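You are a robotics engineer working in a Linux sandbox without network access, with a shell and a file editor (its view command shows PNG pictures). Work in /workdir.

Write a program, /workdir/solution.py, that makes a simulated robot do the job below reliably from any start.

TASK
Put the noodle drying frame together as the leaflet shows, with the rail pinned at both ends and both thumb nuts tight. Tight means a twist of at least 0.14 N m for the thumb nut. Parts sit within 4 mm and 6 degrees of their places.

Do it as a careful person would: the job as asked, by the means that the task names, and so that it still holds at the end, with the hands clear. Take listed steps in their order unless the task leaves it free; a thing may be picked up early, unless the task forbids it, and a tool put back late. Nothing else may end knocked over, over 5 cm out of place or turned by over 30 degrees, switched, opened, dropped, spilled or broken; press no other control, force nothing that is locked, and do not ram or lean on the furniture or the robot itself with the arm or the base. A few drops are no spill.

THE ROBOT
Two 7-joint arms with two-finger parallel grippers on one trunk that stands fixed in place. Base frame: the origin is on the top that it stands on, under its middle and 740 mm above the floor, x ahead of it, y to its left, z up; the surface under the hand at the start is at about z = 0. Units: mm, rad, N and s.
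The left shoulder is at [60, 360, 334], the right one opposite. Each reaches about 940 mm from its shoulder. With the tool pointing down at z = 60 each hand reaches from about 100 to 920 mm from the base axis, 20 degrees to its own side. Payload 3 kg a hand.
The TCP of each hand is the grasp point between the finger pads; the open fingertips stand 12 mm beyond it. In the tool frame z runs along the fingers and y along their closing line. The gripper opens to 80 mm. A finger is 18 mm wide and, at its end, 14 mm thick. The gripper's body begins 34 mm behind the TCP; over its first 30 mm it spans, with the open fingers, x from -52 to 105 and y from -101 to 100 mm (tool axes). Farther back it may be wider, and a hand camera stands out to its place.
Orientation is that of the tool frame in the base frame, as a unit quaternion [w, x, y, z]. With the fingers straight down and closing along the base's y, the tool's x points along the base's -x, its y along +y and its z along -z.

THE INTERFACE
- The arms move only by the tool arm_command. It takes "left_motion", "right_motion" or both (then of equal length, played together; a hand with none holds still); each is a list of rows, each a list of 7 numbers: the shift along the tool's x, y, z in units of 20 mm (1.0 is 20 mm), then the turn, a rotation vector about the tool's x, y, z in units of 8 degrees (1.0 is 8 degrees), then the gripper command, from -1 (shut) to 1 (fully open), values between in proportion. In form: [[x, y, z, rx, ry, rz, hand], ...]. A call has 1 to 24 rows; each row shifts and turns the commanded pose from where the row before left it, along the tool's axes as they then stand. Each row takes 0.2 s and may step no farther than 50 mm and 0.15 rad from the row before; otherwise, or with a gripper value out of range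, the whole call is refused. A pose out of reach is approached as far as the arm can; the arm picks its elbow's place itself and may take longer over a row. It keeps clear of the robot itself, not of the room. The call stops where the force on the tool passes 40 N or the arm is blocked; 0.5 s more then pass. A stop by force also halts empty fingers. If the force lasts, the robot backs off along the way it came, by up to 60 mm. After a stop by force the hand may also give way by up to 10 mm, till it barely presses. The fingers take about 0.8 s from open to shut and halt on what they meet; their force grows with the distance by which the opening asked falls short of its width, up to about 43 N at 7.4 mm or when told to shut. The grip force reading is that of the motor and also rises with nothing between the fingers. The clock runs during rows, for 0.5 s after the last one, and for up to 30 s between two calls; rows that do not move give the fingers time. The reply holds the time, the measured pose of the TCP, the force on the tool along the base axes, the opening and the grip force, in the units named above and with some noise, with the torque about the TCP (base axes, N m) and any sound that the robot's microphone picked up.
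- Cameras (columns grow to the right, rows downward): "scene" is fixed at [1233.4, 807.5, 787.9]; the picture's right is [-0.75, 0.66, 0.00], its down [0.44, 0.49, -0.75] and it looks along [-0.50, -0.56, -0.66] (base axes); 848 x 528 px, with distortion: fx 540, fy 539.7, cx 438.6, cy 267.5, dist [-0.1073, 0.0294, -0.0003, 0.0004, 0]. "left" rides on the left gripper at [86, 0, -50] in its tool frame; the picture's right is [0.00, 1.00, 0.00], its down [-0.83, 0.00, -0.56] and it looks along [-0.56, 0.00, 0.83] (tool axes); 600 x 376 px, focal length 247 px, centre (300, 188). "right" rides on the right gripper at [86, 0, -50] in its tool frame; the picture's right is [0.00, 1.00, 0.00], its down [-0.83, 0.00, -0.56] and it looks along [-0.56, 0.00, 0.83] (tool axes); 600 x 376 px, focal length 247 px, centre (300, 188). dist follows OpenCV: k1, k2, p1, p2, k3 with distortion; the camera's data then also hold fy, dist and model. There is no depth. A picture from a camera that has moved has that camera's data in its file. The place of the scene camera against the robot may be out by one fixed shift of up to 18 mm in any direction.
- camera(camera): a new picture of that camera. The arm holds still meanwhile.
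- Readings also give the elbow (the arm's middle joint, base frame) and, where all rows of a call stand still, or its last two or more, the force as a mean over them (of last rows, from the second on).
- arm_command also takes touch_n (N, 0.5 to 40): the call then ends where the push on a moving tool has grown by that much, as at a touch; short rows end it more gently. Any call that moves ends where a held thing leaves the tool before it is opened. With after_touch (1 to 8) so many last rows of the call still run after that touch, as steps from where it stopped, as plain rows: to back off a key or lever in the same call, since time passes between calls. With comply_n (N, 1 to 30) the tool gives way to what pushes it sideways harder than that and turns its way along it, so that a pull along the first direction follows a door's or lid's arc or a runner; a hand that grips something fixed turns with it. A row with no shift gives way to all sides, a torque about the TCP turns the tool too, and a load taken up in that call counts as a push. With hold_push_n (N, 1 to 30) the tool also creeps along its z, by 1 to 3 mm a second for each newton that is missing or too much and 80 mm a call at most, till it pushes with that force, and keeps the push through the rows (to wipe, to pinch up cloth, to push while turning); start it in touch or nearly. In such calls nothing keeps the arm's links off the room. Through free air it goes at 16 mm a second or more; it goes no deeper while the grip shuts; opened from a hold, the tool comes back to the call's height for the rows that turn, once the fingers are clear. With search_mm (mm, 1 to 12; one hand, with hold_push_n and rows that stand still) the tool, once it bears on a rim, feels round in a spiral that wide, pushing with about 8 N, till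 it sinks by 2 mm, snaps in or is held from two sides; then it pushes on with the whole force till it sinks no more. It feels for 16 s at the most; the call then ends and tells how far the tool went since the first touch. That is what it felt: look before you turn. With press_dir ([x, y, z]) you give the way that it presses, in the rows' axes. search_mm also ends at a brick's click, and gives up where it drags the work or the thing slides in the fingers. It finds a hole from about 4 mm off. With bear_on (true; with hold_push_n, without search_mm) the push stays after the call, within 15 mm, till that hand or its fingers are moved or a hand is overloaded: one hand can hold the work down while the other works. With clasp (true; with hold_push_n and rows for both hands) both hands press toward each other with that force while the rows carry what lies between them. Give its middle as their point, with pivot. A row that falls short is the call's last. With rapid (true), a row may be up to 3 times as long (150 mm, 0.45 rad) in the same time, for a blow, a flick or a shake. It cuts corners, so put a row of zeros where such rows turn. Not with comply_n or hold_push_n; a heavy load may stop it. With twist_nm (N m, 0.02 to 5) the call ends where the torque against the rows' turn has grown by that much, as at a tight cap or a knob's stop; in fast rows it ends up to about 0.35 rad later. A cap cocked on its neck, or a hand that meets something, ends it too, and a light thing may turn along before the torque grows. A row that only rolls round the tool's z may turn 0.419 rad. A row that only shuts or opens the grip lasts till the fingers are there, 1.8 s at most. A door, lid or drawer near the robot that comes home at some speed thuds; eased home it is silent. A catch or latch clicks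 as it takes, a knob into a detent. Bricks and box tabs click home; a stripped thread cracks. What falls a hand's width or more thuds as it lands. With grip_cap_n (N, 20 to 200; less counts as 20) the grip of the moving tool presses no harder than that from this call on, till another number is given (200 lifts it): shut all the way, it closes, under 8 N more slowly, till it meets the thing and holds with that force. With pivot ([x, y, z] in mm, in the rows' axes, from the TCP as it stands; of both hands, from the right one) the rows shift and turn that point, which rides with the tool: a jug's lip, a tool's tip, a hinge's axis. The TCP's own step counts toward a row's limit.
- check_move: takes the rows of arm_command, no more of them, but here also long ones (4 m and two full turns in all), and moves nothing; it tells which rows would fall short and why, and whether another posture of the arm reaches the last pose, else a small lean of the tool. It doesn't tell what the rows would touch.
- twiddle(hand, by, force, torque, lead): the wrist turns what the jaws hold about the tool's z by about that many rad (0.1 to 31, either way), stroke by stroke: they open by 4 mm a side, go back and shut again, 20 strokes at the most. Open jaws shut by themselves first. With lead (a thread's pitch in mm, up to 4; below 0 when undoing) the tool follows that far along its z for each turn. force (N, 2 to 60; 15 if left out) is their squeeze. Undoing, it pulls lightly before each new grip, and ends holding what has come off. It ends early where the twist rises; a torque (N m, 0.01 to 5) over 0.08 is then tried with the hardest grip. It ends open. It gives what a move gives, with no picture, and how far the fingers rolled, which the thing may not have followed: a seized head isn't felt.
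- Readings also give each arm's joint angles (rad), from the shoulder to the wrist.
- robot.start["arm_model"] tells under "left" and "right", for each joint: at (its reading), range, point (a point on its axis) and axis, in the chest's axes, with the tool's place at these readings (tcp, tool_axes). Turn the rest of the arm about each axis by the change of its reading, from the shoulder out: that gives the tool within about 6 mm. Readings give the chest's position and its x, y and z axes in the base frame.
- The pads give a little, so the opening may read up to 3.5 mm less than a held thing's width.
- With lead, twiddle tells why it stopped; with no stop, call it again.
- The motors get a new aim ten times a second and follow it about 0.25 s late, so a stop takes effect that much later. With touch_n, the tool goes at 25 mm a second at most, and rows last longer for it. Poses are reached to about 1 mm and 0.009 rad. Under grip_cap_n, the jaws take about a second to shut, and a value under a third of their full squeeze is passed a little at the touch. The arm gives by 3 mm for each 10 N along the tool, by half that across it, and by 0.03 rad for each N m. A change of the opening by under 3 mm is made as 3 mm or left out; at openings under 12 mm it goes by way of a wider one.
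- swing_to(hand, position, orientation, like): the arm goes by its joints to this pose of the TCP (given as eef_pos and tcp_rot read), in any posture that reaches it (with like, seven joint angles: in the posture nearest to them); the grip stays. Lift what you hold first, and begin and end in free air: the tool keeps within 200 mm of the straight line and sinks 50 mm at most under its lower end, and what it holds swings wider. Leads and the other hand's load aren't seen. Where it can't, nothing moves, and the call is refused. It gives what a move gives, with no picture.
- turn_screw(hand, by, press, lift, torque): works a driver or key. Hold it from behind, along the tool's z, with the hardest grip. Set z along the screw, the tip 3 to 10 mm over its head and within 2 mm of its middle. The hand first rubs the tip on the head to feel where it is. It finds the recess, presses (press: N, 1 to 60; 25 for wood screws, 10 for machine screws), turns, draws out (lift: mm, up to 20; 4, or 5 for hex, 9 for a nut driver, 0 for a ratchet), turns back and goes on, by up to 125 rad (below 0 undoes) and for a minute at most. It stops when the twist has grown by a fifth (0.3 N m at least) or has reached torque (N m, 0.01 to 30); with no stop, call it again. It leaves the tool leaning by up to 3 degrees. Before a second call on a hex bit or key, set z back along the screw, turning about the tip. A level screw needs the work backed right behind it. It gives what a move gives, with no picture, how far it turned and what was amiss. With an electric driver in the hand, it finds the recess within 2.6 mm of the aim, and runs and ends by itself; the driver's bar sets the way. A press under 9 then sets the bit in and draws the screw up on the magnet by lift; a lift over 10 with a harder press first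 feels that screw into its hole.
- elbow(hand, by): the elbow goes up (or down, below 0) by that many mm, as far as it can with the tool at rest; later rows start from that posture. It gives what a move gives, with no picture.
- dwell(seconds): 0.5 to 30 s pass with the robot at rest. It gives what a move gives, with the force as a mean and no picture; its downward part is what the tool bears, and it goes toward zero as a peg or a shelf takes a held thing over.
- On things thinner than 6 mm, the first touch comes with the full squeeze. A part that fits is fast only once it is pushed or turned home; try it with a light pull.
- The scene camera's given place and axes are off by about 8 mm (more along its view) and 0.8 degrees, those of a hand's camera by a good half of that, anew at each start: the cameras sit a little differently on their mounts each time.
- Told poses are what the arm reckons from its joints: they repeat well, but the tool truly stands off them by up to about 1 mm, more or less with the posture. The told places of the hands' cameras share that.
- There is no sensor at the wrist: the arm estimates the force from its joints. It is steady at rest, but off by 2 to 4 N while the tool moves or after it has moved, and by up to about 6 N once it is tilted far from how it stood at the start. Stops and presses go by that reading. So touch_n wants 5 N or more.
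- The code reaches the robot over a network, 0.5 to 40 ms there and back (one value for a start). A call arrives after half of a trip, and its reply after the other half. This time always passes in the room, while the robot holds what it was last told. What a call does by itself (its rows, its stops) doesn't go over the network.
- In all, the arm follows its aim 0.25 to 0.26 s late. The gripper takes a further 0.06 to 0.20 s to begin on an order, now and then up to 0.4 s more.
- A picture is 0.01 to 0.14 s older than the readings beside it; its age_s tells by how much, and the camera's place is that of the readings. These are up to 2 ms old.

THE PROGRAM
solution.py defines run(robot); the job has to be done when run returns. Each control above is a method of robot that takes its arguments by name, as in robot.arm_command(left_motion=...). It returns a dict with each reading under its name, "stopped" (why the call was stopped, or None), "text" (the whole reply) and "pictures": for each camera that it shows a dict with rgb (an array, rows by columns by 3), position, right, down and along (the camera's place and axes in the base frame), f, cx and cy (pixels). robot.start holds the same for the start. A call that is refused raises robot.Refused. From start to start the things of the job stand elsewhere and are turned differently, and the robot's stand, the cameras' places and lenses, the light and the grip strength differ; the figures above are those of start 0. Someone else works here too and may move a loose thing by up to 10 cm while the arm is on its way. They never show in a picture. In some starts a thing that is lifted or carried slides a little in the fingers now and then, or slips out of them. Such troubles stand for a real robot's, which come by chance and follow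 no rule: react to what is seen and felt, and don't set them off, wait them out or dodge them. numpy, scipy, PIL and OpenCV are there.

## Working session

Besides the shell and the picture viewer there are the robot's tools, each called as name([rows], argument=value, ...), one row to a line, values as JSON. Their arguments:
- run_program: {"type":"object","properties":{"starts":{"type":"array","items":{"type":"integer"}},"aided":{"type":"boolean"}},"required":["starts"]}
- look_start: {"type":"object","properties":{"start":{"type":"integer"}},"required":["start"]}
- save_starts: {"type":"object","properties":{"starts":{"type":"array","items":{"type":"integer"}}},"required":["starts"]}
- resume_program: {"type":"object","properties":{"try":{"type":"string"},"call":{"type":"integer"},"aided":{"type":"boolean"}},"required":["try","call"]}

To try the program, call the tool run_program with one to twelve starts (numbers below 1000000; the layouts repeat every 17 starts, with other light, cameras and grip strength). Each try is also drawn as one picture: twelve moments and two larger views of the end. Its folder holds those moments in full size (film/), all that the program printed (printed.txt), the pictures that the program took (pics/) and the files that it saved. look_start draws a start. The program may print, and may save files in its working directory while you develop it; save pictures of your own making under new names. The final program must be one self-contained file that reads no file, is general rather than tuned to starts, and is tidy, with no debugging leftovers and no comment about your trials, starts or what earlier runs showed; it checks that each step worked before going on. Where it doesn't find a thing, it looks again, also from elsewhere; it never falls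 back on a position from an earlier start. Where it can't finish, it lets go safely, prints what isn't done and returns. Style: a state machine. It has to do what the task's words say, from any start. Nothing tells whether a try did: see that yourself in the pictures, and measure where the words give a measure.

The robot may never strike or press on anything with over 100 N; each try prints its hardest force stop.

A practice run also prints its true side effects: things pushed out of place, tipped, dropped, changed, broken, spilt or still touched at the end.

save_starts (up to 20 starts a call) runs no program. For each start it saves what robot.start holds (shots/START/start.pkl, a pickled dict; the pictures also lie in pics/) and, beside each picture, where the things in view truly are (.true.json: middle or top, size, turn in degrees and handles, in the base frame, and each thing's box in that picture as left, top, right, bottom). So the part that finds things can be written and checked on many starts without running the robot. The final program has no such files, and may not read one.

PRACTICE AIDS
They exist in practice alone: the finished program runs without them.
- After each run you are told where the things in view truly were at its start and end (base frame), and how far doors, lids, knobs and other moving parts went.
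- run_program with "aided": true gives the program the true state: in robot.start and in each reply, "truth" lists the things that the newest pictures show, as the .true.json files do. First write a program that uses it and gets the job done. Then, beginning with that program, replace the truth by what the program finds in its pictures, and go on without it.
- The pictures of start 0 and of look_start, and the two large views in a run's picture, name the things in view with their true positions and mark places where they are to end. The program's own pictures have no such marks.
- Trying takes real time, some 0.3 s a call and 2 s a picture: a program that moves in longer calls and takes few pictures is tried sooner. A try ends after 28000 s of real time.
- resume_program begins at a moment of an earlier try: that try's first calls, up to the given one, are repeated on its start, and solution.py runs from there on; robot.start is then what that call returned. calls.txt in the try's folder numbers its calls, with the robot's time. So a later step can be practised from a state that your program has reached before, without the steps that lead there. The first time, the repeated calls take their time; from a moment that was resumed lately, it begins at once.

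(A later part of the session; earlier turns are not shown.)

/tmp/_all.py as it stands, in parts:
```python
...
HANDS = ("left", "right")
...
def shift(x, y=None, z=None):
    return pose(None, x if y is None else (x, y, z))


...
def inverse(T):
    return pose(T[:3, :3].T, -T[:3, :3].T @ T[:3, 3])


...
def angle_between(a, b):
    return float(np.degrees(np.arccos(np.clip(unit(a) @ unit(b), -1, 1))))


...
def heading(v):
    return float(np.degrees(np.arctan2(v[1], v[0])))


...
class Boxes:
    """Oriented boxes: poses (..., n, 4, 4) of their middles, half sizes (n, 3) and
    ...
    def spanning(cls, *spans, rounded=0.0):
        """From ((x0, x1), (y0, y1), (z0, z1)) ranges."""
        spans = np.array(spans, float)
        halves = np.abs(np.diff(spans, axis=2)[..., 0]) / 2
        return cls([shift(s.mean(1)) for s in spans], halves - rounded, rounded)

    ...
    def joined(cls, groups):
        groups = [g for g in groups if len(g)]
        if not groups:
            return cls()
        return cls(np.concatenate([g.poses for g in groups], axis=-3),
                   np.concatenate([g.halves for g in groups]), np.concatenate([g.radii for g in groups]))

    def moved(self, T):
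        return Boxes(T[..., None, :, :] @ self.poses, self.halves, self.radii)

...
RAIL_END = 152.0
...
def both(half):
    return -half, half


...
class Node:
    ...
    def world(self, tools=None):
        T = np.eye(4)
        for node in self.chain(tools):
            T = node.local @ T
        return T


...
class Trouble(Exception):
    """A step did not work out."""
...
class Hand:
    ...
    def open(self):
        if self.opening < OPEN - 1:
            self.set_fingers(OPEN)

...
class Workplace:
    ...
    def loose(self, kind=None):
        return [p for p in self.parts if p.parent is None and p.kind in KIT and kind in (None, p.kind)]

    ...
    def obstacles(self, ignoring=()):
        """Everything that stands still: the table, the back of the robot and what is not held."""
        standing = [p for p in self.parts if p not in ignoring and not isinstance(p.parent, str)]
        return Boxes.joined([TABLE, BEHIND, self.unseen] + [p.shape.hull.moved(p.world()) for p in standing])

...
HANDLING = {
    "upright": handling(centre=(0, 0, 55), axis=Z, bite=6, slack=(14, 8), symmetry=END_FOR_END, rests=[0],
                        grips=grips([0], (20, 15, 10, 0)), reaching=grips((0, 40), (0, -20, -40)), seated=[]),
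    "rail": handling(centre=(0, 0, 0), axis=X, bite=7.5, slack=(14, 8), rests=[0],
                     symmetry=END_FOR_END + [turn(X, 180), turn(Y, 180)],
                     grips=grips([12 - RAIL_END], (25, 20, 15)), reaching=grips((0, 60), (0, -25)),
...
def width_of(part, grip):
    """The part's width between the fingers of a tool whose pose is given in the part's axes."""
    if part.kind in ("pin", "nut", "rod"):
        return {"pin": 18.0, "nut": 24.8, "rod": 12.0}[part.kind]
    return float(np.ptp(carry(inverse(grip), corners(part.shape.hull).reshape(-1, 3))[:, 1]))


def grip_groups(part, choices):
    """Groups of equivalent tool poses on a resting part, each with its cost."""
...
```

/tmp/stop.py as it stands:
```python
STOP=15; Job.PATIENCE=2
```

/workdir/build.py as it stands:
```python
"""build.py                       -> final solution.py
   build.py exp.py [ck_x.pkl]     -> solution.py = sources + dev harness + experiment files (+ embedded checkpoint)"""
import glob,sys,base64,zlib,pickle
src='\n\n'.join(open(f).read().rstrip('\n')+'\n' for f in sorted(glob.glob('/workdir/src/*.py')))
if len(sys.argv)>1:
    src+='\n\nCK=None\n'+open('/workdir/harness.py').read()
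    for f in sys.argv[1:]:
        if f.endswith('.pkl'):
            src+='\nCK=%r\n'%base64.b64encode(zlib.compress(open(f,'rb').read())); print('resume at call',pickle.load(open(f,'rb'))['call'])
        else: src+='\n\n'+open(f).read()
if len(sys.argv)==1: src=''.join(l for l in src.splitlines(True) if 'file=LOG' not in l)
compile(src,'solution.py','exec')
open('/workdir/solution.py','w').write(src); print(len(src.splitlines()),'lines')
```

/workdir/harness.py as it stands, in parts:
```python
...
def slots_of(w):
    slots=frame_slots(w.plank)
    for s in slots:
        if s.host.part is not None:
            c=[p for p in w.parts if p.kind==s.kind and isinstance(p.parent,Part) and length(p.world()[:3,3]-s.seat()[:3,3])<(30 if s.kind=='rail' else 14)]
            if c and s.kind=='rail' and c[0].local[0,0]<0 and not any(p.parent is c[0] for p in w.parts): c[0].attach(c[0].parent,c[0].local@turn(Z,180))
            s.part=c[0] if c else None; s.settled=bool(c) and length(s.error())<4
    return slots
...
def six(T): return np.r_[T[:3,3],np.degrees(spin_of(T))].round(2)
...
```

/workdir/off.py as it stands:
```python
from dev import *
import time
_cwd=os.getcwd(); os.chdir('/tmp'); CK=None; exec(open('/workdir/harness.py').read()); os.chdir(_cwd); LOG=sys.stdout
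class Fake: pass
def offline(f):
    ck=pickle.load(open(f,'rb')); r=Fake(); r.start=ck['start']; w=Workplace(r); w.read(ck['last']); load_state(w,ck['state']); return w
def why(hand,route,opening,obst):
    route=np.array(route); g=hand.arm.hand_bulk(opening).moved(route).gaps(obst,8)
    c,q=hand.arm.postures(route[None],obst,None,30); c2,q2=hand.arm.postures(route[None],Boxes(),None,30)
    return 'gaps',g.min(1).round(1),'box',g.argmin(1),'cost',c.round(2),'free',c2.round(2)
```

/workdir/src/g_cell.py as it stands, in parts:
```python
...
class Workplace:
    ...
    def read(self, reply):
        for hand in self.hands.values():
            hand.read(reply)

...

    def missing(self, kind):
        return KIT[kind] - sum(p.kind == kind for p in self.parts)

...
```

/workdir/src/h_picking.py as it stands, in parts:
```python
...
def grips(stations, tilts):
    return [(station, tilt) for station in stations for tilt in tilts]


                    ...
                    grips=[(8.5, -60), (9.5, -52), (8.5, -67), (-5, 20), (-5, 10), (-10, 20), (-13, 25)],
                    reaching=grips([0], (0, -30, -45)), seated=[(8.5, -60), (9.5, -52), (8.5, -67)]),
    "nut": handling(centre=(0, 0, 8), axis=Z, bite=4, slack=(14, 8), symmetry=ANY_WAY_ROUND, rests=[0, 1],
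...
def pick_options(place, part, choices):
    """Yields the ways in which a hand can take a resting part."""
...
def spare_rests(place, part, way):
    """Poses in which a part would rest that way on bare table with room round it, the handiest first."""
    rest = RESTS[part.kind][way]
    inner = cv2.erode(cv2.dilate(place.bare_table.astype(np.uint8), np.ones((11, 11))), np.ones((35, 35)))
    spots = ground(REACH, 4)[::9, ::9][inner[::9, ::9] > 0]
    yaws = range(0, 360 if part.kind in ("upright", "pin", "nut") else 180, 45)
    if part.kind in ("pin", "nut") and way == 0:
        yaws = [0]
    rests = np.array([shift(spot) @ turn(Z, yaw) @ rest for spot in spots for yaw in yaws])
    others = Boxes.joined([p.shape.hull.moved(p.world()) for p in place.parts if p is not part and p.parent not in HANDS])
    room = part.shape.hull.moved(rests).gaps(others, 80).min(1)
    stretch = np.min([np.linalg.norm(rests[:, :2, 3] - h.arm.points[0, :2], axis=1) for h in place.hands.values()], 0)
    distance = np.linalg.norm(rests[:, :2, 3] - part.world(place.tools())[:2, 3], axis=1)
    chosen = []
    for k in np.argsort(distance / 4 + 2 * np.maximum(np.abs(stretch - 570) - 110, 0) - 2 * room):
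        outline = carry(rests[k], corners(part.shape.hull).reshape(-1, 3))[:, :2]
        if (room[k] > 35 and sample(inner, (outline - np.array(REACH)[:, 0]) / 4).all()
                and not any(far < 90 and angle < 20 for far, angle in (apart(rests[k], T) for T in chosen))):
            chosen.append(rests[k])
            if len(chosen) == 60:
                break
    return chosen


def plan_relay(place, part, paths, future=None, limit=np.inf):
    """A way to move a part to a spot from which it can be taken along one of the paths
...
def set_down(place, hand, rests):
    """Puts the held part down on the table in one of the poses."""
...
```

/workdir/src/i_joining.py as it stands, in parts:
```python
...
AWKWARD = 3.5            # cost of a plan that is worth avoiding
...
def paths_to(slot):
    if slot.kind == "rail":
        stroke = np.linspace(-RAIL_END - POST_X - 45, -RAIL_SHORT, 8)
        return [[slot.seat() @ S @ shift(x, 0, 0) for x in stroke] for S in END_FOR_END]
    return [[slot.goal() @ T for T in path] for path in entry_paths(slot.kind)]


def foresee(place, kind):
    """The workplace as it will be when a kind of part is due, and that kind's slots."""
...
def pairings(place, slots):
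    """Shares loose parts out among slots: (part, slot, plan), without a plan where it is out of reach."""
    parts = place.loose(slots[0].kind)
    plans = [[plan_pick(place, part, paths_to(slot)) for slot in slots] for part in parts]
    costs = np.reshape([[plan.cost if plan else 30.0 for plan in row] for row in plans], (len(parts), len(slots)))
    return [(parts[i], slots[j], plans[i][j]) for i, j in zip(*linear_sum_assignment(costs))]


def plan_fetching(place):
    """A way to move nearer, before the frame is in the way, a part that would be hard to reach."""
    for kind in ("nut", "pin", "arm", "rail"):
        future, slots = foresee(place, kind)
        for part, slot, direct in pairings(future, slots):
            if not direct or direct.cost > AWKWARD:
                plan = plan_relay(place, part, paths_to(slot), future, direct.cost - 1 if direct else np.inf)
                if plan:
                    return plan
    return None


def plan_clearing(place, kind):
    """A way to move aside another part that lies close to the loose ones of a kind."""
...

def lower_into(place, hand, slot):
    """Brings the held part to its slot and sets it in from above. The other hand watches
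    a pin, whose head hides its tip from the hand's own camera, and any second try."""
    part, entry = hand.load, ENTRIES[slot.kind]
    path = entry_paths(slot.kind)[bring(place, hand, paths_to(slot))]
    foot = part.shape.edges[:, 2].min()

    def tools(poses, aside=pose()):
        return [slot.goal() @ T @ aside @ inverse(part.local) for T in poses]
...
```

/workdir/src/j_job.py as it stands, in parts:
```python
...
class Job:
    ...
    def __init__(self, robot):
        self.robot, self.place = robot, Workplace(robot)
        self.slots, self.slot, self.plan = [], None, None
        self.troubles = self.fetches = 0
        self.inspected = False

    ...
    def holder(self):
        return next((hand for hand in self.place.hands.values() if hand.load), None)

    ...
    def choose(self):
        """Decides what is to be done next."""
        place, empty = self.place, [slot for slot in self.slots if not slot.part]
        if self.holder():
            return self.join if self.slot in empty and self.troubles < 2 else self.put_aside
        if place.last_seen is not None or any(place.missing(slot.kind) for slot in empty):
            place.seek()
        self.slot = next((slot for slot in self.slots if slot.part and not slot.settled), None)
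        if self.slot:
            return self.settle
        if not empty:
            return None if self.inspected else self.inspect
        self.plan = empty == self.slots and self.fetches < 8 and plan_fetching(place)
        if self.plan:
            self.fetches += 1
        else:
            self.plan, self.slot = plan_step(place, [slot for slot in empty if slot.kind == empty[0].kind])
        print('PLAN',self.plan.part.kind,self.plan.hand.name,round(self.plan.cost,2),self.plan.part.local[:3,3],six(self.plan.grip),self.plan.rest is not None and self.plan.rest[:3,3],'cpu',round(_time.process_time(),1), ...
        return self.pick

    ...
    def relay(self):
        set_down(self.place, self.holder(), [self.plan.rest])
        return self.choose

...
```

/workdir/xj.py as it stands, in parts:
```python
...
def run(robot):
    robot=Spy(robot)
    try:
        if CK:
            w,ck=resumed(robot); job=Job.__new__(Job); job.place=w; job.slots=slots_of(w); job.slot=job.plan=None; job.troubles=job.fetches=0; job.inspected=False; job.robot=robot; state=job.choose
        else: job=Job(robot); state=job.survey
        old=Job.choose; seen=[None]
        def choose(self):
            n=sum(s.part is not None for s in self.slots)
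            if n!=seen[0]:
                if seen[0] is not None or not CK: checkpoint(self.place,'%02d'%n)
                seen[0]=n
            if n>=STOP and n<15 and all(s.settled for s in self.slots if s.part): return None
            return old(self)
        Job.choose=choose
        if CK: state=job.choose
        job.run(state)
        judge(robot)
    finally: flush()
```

```bash
cd /workdir && sed -i "/print('unused'/d" lint.py && cat > t_.py <<'E'
from off import *
for f,kind in (('025_start0/ck_04','pin'),('025_start7/ck_08','nut'),('025_start9/ck_00','rail')):
    w=offline(f'runs/{f}.pkl'); 
    print(f,[(p.kind,p.local[:2,3].round().tolist()) for p in w.parts if p.parent is None and p.kind!='rod'])
    for part in w.loose(kind):
        print(six(part.local),part.local[:3,2])
        ob=w.obstacles([part]); h=HANDLING[kind]
        for (cost,tools),g in zip(grip_groups(part,h.grips+h.reaching),np.repeat(h.grips+h.reaching,2,0)):
            wd=width_of(part,inverse(part.world())@tools[0])
            print(g,round(heading(tools[0][:3,0])),*why(w.hands['left'],[shift(0,0,r)@tools[0] for r in (55,25,12,0)],wd+h.slack[-1],ob))
E
python3 t_.py
```

```text
025_start0/ck_04 [('leaflet', [418.0, 151.0]), ('plank', [642.0, 119.0]), ('block', [825.0, 170.0]), ('arm', [656.0, 549.0]), ('arm', [655.0, 644.0]), ('pin', [784.0, 143.0]), ('nut', [438.0, 640.0]), ('nut', [510.0, 460.0])]
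[783.76 142.78   8.99 -97.41  45.6   97.41] [-0.64  0.77 -0.  ]
[  8.5 -60. ] -50 gaps [-40.9 -40.4 -40.4 -40.5] box [5 5 5 5] cost [inf] free [0.2]
[  8.5 -60. ] 130 gaps [  8.    3.3  -7.  -14.5] box [ 0  9 10  0] cost [inf] free [inf]
[  9.5 -52. ] -50 gaps [-39.  -38.9 -38.8 -38.8] box [5 5 5 5] cost [inf] free [0.17]
[  9.5 -52. ] 130 gaps [  8.    2.8  -4.8 -13.8] box [ 0  9 10 10] cost [inf] free [inf]
[  8.5 -67. ] -50 gaps [-39.  -39.1 -39.2 -35.5] box [5 5 5 5] cost [inf] free [0.23]
[  8.5 -67. ] 130 gaps [  8.    2.8  -9.  -20.4] box [ 0  9 10  0] cost [inf] free [inf]
[-5. 20.] -50 gaps [ 8.   2.4 -0.6 -8.4] box [0 6 6 7] cost [inf] free [inf]
[-5. 20.] 130 gaps [ 2.9  2.9  2.9 -1.3] box [2 2 2 2] cost [inf] free [0.01]
[-5. 10.] -50 gaps [ 8.   1.1 -0.3 -6.9] box [0 6 6 7] cost [2.81] free [2.39]
[-5. 10.] 130 gaps [7.8 5.1 5.1 1.9] box [ 2  9  9 10] cost [inf] free [0.]
[-10.  20.] -50 gaps [  8.   -0.8  -3.7 -10.6] box [0 6 6 7] cost [inf] free [inf]
[-10.  20.] 130 gaps [ 2.2  2.2  2.1 -1.3] box [2 2 2 2] cost [inf] free [0.01]
[-13.  25.] -50 gaps [  8.   -1.9  -5.7 -11.3] box [0 6 6 7] cost [inf] free [inf]
[-13.  25.] 130 gaps [-0.1 -0.7 -2.1 -9.9] box [4 4 0 2] cost [inf] free [0.02]
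[0. 0.] -50 gaps [ 8.   3.2  2.9 -2.1] box [0 6 7 7] cost [inf] free [1.17]
[0. 0.] 130 gaps [ 8.   3.2  2.9 -2.1] box [ 0  9 10 10] cost [1.05] free [0.]
[  0. -30.] -50 gaps [ -7.3  -7.2 -14.3 -18.2] box [5 5 5 5] cost [inf] free [0.25]
[  0. -30.] 130 gaps [ 8.   6.5 -0.1 -6.4] box [ 0  9 10 10] cost [inf] free [inf]
[  0. -45.] -50 gaps [-24.1 -32.1 -30.2 -23.8] box [5 5 5 5] cost [inf] free [0.13]
[  0. -45.] 130 gaps [ 8.   7.5 -3.1 -8.4] box [ 0  9 10 11] cost [inf] free [inf]
025_start7/ck_08 [('leaflet', [391.0, 225.0]), ('plank', [639.0, 238.0]), ('block', [835.0, 309.0]), ('nut', [804.0, 102.0])]
[804.23 101.78  12.4  -23.82  87.69  23.82] [ 0.86  0.51 -0.  ]
[0 0] -150 gaps [-1.2 -3.  -0.5  5.1] box [4 4 4 4] cost [inf] free [1.58]
[0 0] 30 gaps [-1.2 -3.  -0.5  5.1] box [4 4 4 4] cost [inf] free [1.6]
[  0 -15] -150 gaps [8. 8. 8. 8.] box [0 0 0 0] cost [inf] free [inf]
[  0 -15] 30 gaps [-8.5 -8.5 -8.5 -1.4] box [4 4 4 4] cost [inf] free [0.]
[ 0 25] -150 gaps [-17.9  -8.7  -1.3   6.3] box [5 5 4 4] cost [inf] free [0.01]
[ 0 25] 30 gaps [8. 8. 8. 8.] box [0 0 0 0] cost [inf] free [inf]
[  3 -35] -150 gaps [8. 8. 8. 8.] box [0 0 0 0] cost [inf] free [inf]
[  3 -35] 30 gaps [1. 8. 8. 8.] box [4 0 0 0] cost [inf] free [0.03]
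[  4 -45] -150 gaps [8. 8. 8. 8.] box [0 0 0 0] cost [inf] free [inf]
[  4 -45] 30 gaps [1. 1. 1. 1.] box [0 0 0 0] cost [inf] free [0.06]
[  0 -25] -150 gaps [8. 8. 8. 8.] box [0 0 0 0] cost [inf] free [inf]
[  0 -25] 30 gaps [-8.5 -4.2 -1.3  6.3] box [4 4 4 4] cost [inf] free [0.01]
025_start9/ck_00 [('leaflet', [471.0, 181.0]), ('plank', [659.0, 152.0]), ('block', [830.0, 241.0]), ('upright', [812.0, 445.0]), ('upright', [820.0, 372.0]), ('rail', [750.0, 149.0]), ('arm', [722.0, 567.0]), ('arm', [639.0, 689.0]), ('pin', [829.0, 216.0]), ('pin', [793.0, 220.0]), ('nut', [791.0, 159.0]), ('nut', [838.0, 78.0])]
[749.55 149.44   9.98  -0.01  -0.01  89.93] [-0. -0.  1.]
[-140.   25.] -90 gaps [ 8.  -0.4 -2.9 -6. ] box [ 0  9  9 10] cost [inf] free [inf]
[-140.   25.] 90 gaps [ 8.   7.   2.7 -0.1] box [0 6 7 8] cost [0.02] free [0.02]
[-140.   20.] -90 gaps [ 8.  -0.4 -2.9 -6.2] box [ 0  9  9 10] cost [inf] free [inf]
[-140.   20.] 90 gaps [8.  7.  3.3 0.4] box [0 6 7 8] cost [0.01] free [0.01]
[-140.   15.] -90 gaps [ 8.  -0.3 -2.9 -6.5] box [ 0  9  9 10] cost [inf] free [inf]
[-140.   15.] 90 gaps [8.  7.  3.7 0.7] box [0 6 7 7] cost [0.01] free [0.01]
[0. 0.] -90 gaps [ 8.   1.8  1.8 -4.2] box [ 0  9  9 10] cost [0.22] free [0.12]
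[0. 0.] 90 gaps [ 8.   1.8  1.8 -4.2] box [0 6 6 7] cost [0.] free [0.]
[  0. -25.] -90 gaps [ 8.   2.2  1.7 -4.1] box [ 0  9  9 10] cost [0.02] free [0.02]
[  0. -25.] 90 gaps [ 8.   2.   1.8 -4.4] box [0 6 6 7] cost [0.01] free [0.01]
[60.  0.] -90 gaps [ 8.   0.5 -5.5 -5.5] box [0 7 8 8] cost [0.06] free [0.06]
[60.  0.] 90 gaps [ 8.  -0.2 -0.2 -6.3] box [0 6 6 7] cost [0.] free [0.]
[ 60. -25.] -90 gaps [ 8.   0.5 -5.5 -6.4] box [0 7 8 0] cost [0.02] free [0.02]
[ 60. -25.] 90 gaps [ 8.  -0.  -0.3 -6.5] box [0 6 6 7] cost [0.35] free [0.34]
```

```bash
cd /workdir && cat > ed.py <<'E'
def sub(f,a,b,n=1):
    s=open('/workdir/src/'+f).read()
    assert s.count(a)==n,(f,a,s.count(a))
    open('/workdir/src/'+f,'w').write(s.replace(a,b))
def between(f,a,b,new):
    s=open('/workdir/src/'+f).read(); i=s.index(a); j=s.index(b,i) if b else len(s)
    open('/workdir/src/'+f,'w').write(s[:i]+new+s[j:])
E
python3 - <<'E'
from ed import *
between('i_joining.py','def plan_fetching(','def lower_into(','''def plan_clearing(place, parts):
    """A way to move aside another part that lies close to these."""
    wanted = Boxes.joined([part.shape.hull.moved(part.local) for part in parts])
    gaps = {part: part.shape.hull.moved(part.local).gaps(wanted, 60).min()
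            for part in place.loose() if part not in parts and part.kind != "block"}
    for part in sorted((part for part in gaps if gaps[part] < 60), key=gaps.get):
        future, slots = foresee(place, part.kind)
        plan = plan_relay(place, part, [path for slot in slots[:2] for path in paths_to(slot)], future)
        if plan:
            return plan
    return None


def plan_fetching(place, fetched):
    """A way to move out, before the frame is in the way, a part that would be hard to reach."""
    for kind in ("nut", "pin", "arm", "rail"):
        future, slots = foresee(place, kind)
        for part, slot, direct in pairings(future, slots):
            h, cost = HANDLING[kind], direct.cost if direct else np.inf
            hemmed_in = kind == "nut" and part.shape.hull.moved(part.local).gaps(place.site(), 130).min() < 130
            if part in fetched or (cost < AWKWARD and not hemmed_in):
                continue
            plan = plan_relay(place, part, paths_to(slot), future, max(cost - 1, AWKWARD - 1))
            if not plan and not any(pick_options(future, part, h.grips + h.reaching)):
                plan = plan_clearing(place, [part])
            if plan:
                return plan
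    return None


def plan_step(place, slots):
    """The way to fill one of the slots, the harder of two first, else to make that possible."""
    kind = slots[0].kind
    for first in range(0, len(slots), 2):
        ready = [(plan, slot) for _, slot, plan in pairings(place, slots[first:first + 2]) if plan]
        if ready:
            return (min if len(slots) > 2 else max)(ready, key=lambda pair: pair[0].cost)
    for slot, part in itertools.product(slots, place.loose(kind)):
        plan = plan_relay(place, part, paths_to(slot))
        if plan:
            return plan, None
    plan = plan_clearing(place, place.loose(kind))
    if not plan:
        raise Trouble(f"no {kind} can be taken to its place")
    return plan, None


''')
sub('g_cell.py','''    def missing(self, kind):''','''    def site(self):
        """The room that the finished frame takes up."""
        return Boxes.spanning((both(RAIL_END), both(108), (0, 236))).moved(self.plank.local)

    def missing(self, kind):''')
sub('h_picking.py','''    others = Boxes.joined([p.shape.hull.moved(p.world()) for p in place.parts if p is not part and p.parent not in HANDS])
    room = part.shape.hull.moved(rests).gaps(others, 80).min(1)
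''','''    others = [p.shape.hull.moved(p.local) for p in place.parts if p is not part and p.parent is None]
    room = part.shape.hull.moved(rests).gaps(Boxes.joined(others + [place.site()]), 100).min(1)
''')
sub('h_picking.py','reaching=grips([0], (0, -30, -45)), seated','reaching=[(0, 0), (-6, 0), (0, -30), (0, -45)], seated')
sub('j_job.py','''        self.troubles = self.fetches = 0
''','''        self.troubles, self.fetched = 0, []
''')
sub('j_job.py','''        self.plan = empty == self.slots and self.fetches < 8 and plan_fetching(place)
        if self.plan:
            self.fetches += 1
        else:
''','''        self.plan = empty == self.slots and len(self.fetched) < 10 and plan_fetching(place, self.fetched)
        if not self.plan:
''')
sub('j_job.py','''        set_down(self.place, self.holder(), [self.plan.rest])
''','''        self.fetched.append(self.plan.part)
        set_down(self.place, self.holder(), [self.plan.rest])
''')
s=open('xj.py').read().replace("job.troubles=job.fetches=0","job.troubles=0; job.fetched=[]"); open('xj.py','w').write(s)
E
cat > t_.py <<'E'
from off import *
def show(p): return p and (p.part.kind,p.hand.name,round(float(p.cost),2),p.part.world()[:2,3].round().tolist(),round(angle_between(-Z,(p.part.world()@p.grip)[:3,2])),p.rest is not None and six(p.rest).round().tolist())
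for f in ('025_start0/ck_04',):
    w=offline(f'runs/{f}.pkl'); sl=slots_of(w); e=[s for s in sl if not s.part]; t=time.process_time()
    try: p,s=plan_step(w,[s for s in e if s.kind==e[0].kind]); print(f,show(p),s and s.kind)
    except Trouble as x: print(f,x)
    print(time.process_time()-t)
for f in sys.argv[1:]:
  w=offline(f'runs/{f}/ck_00.pkl'); done=[]; print(f)
  for k in range(8):
    t=time.process_time(); p=plan_fetching(w,done); print(show(p),round(time.process_time()-t))
    if not p: break
    p.part.local=p.rest; done.append(p.part)
E
(python3 t_.py 025_start9 025_start7 > /tmp/o1 &  python3 t_.py 025_start0 024_start4 > /tmp/o2; wait); cat /tmp/o1 /tmp/o2
```

```text
025_start0/ck_04 ('pin', 'left', 7.91, [784.0, 143.0], 0, [438.0, -116.0, 9.0, 0.0, 90.0, 0.0]) None
17.437489515
025_start9
('nut', 'left', 0.21, [791.0, 159.0], 0, [402.0, 676.0, 0.0, 0.0, 0.0, 0.0]) 7
('nut', 'left', 1.13, [838.0, 78.0], 25, [510.0, 604.0, 0.0, 0.0, 0.0, 0.0]) 9
('pin', 'left', 1.47, [829.0, 216.0], 20, [474.0, -224.0, 29.0, 0.0, 0.0, 0.0]) 28
('pin', 'left', 0.49, [793.0, 220.0], 52, [510.0, 496.0, 29.0, 0.0, 0.0, 0.0]) 17
('upright', 'left', 0.69, [820.0, 372.0], 20, [451.0, 748.0, 8.0, -127.0, 0.0, 127.0]) 14
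None 10
025_start7
('nut', 'left', 0.43, [833.0, 179.0], 15, [546.0, 784.0, 0.0, 0.0, 0.0, 0.0]) 9
('nut', 'left', 1.02, [791.0, 114.0], 15, [438.0, -80.0, 0.0, 0.0, 0.0, 0.0]) 11
('rail', 'left', 0.68, [743.0, 230.0], 20, [330.0, 712.0, 10.0, 0.0, 0.0, 90.0]) 14
None 12
025_start0/ck_04 ('pin', 'left', 7.91, [784.0, 143.0], 0, [438.0, -116.0, 9.0, 0.0, 90.0, 0.0]) None
17.314114746
025_start0
('nut', 'left', 1.81, [838.0, 87.0], 25, [438.0, 640.0, 0.0, 0.0, 0.0, 0.0]) 8
('nut', 'left', 3.52, [870.0, 23.0], 45, [510.0, 460.0, 0.0, 0.0, 0.0, 0.0]) 9
('rail', 'right', 0.59, [750.0, 126.0], 25, [510.0, -404.0, 10.0, 0.0, 0.0, 0.0]) 10
('pin', 'left', 4.88, [784.0, 143.0], 10, [438.0, -116.0, 9.0, 0.0, 90.0, 0.0]) 24
None 9
024_start4
('nut', 'right', 0.32, [584.0, -148.0], 0, [474.0, -692.0, 0.0, 0.0, 0.0, 0.0]) 10
('nut', 'right', 0.63, [583.0, -216.0], 0, [582.0, -764.0, 0.0, 0.0, 0.0, 0.0]) 10
('arm', 'left', 4.43, [287.0, 416.0], 25, [474.0, 460.0, 0.0, 0.0, 0.0, 135.0]) 14
('rail', 'right', 2.37, [502.0, -160.0], 15, [186.0, -620.0, 10.0, 0.0, 0.0, 90.0]) 13
None 11
```

```bash
cd /workdir && ls && wc -l src/* && cat go.sh
```

```text
ba.pkl
build.py
dev.py
e1.py
e2.py
e3.py
ed.py
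geo.py
go.sh
harness.py
lg.sh
lib0.py
lint.py
ll.sh
m.py
mont.py
off.py
pics
runs
shots
sm.sh
solution.py
src
start0
sv.py
t1.py
t10.py
t11.py
t12.py
t13.py
t14.py
t15.py
t16.py
t17.py
t18.py
t2.py
t3.py
t4.py
t5.py
t6.py
t7.py
t8.py
t9.py
t_.py
v
x1.py
x2.py
x3.py
x4.py
x5.py
xj.py
   179 src/a_geometry.py
   271 src/b_shapes.py
   222 src/c_fitting.py
   238 src/d_finding.py
   224 src/e_arm.py
   109 src/f_hands.py
   272 src/g_cell.py
   295 src/h_picking.py
   450 src/i_joining.py
   137 src/j_job.py
  2397 total
#!/bin/bash
# go.sh STOP [ck.pkl] [PATIENCE]
cd /workdir; echo "STOP=$1; Job.PATIENCE=${3:-2}" > /tmp/stop.py; python3 build.py xj.py /tmp/stop.py ${2#-}
```

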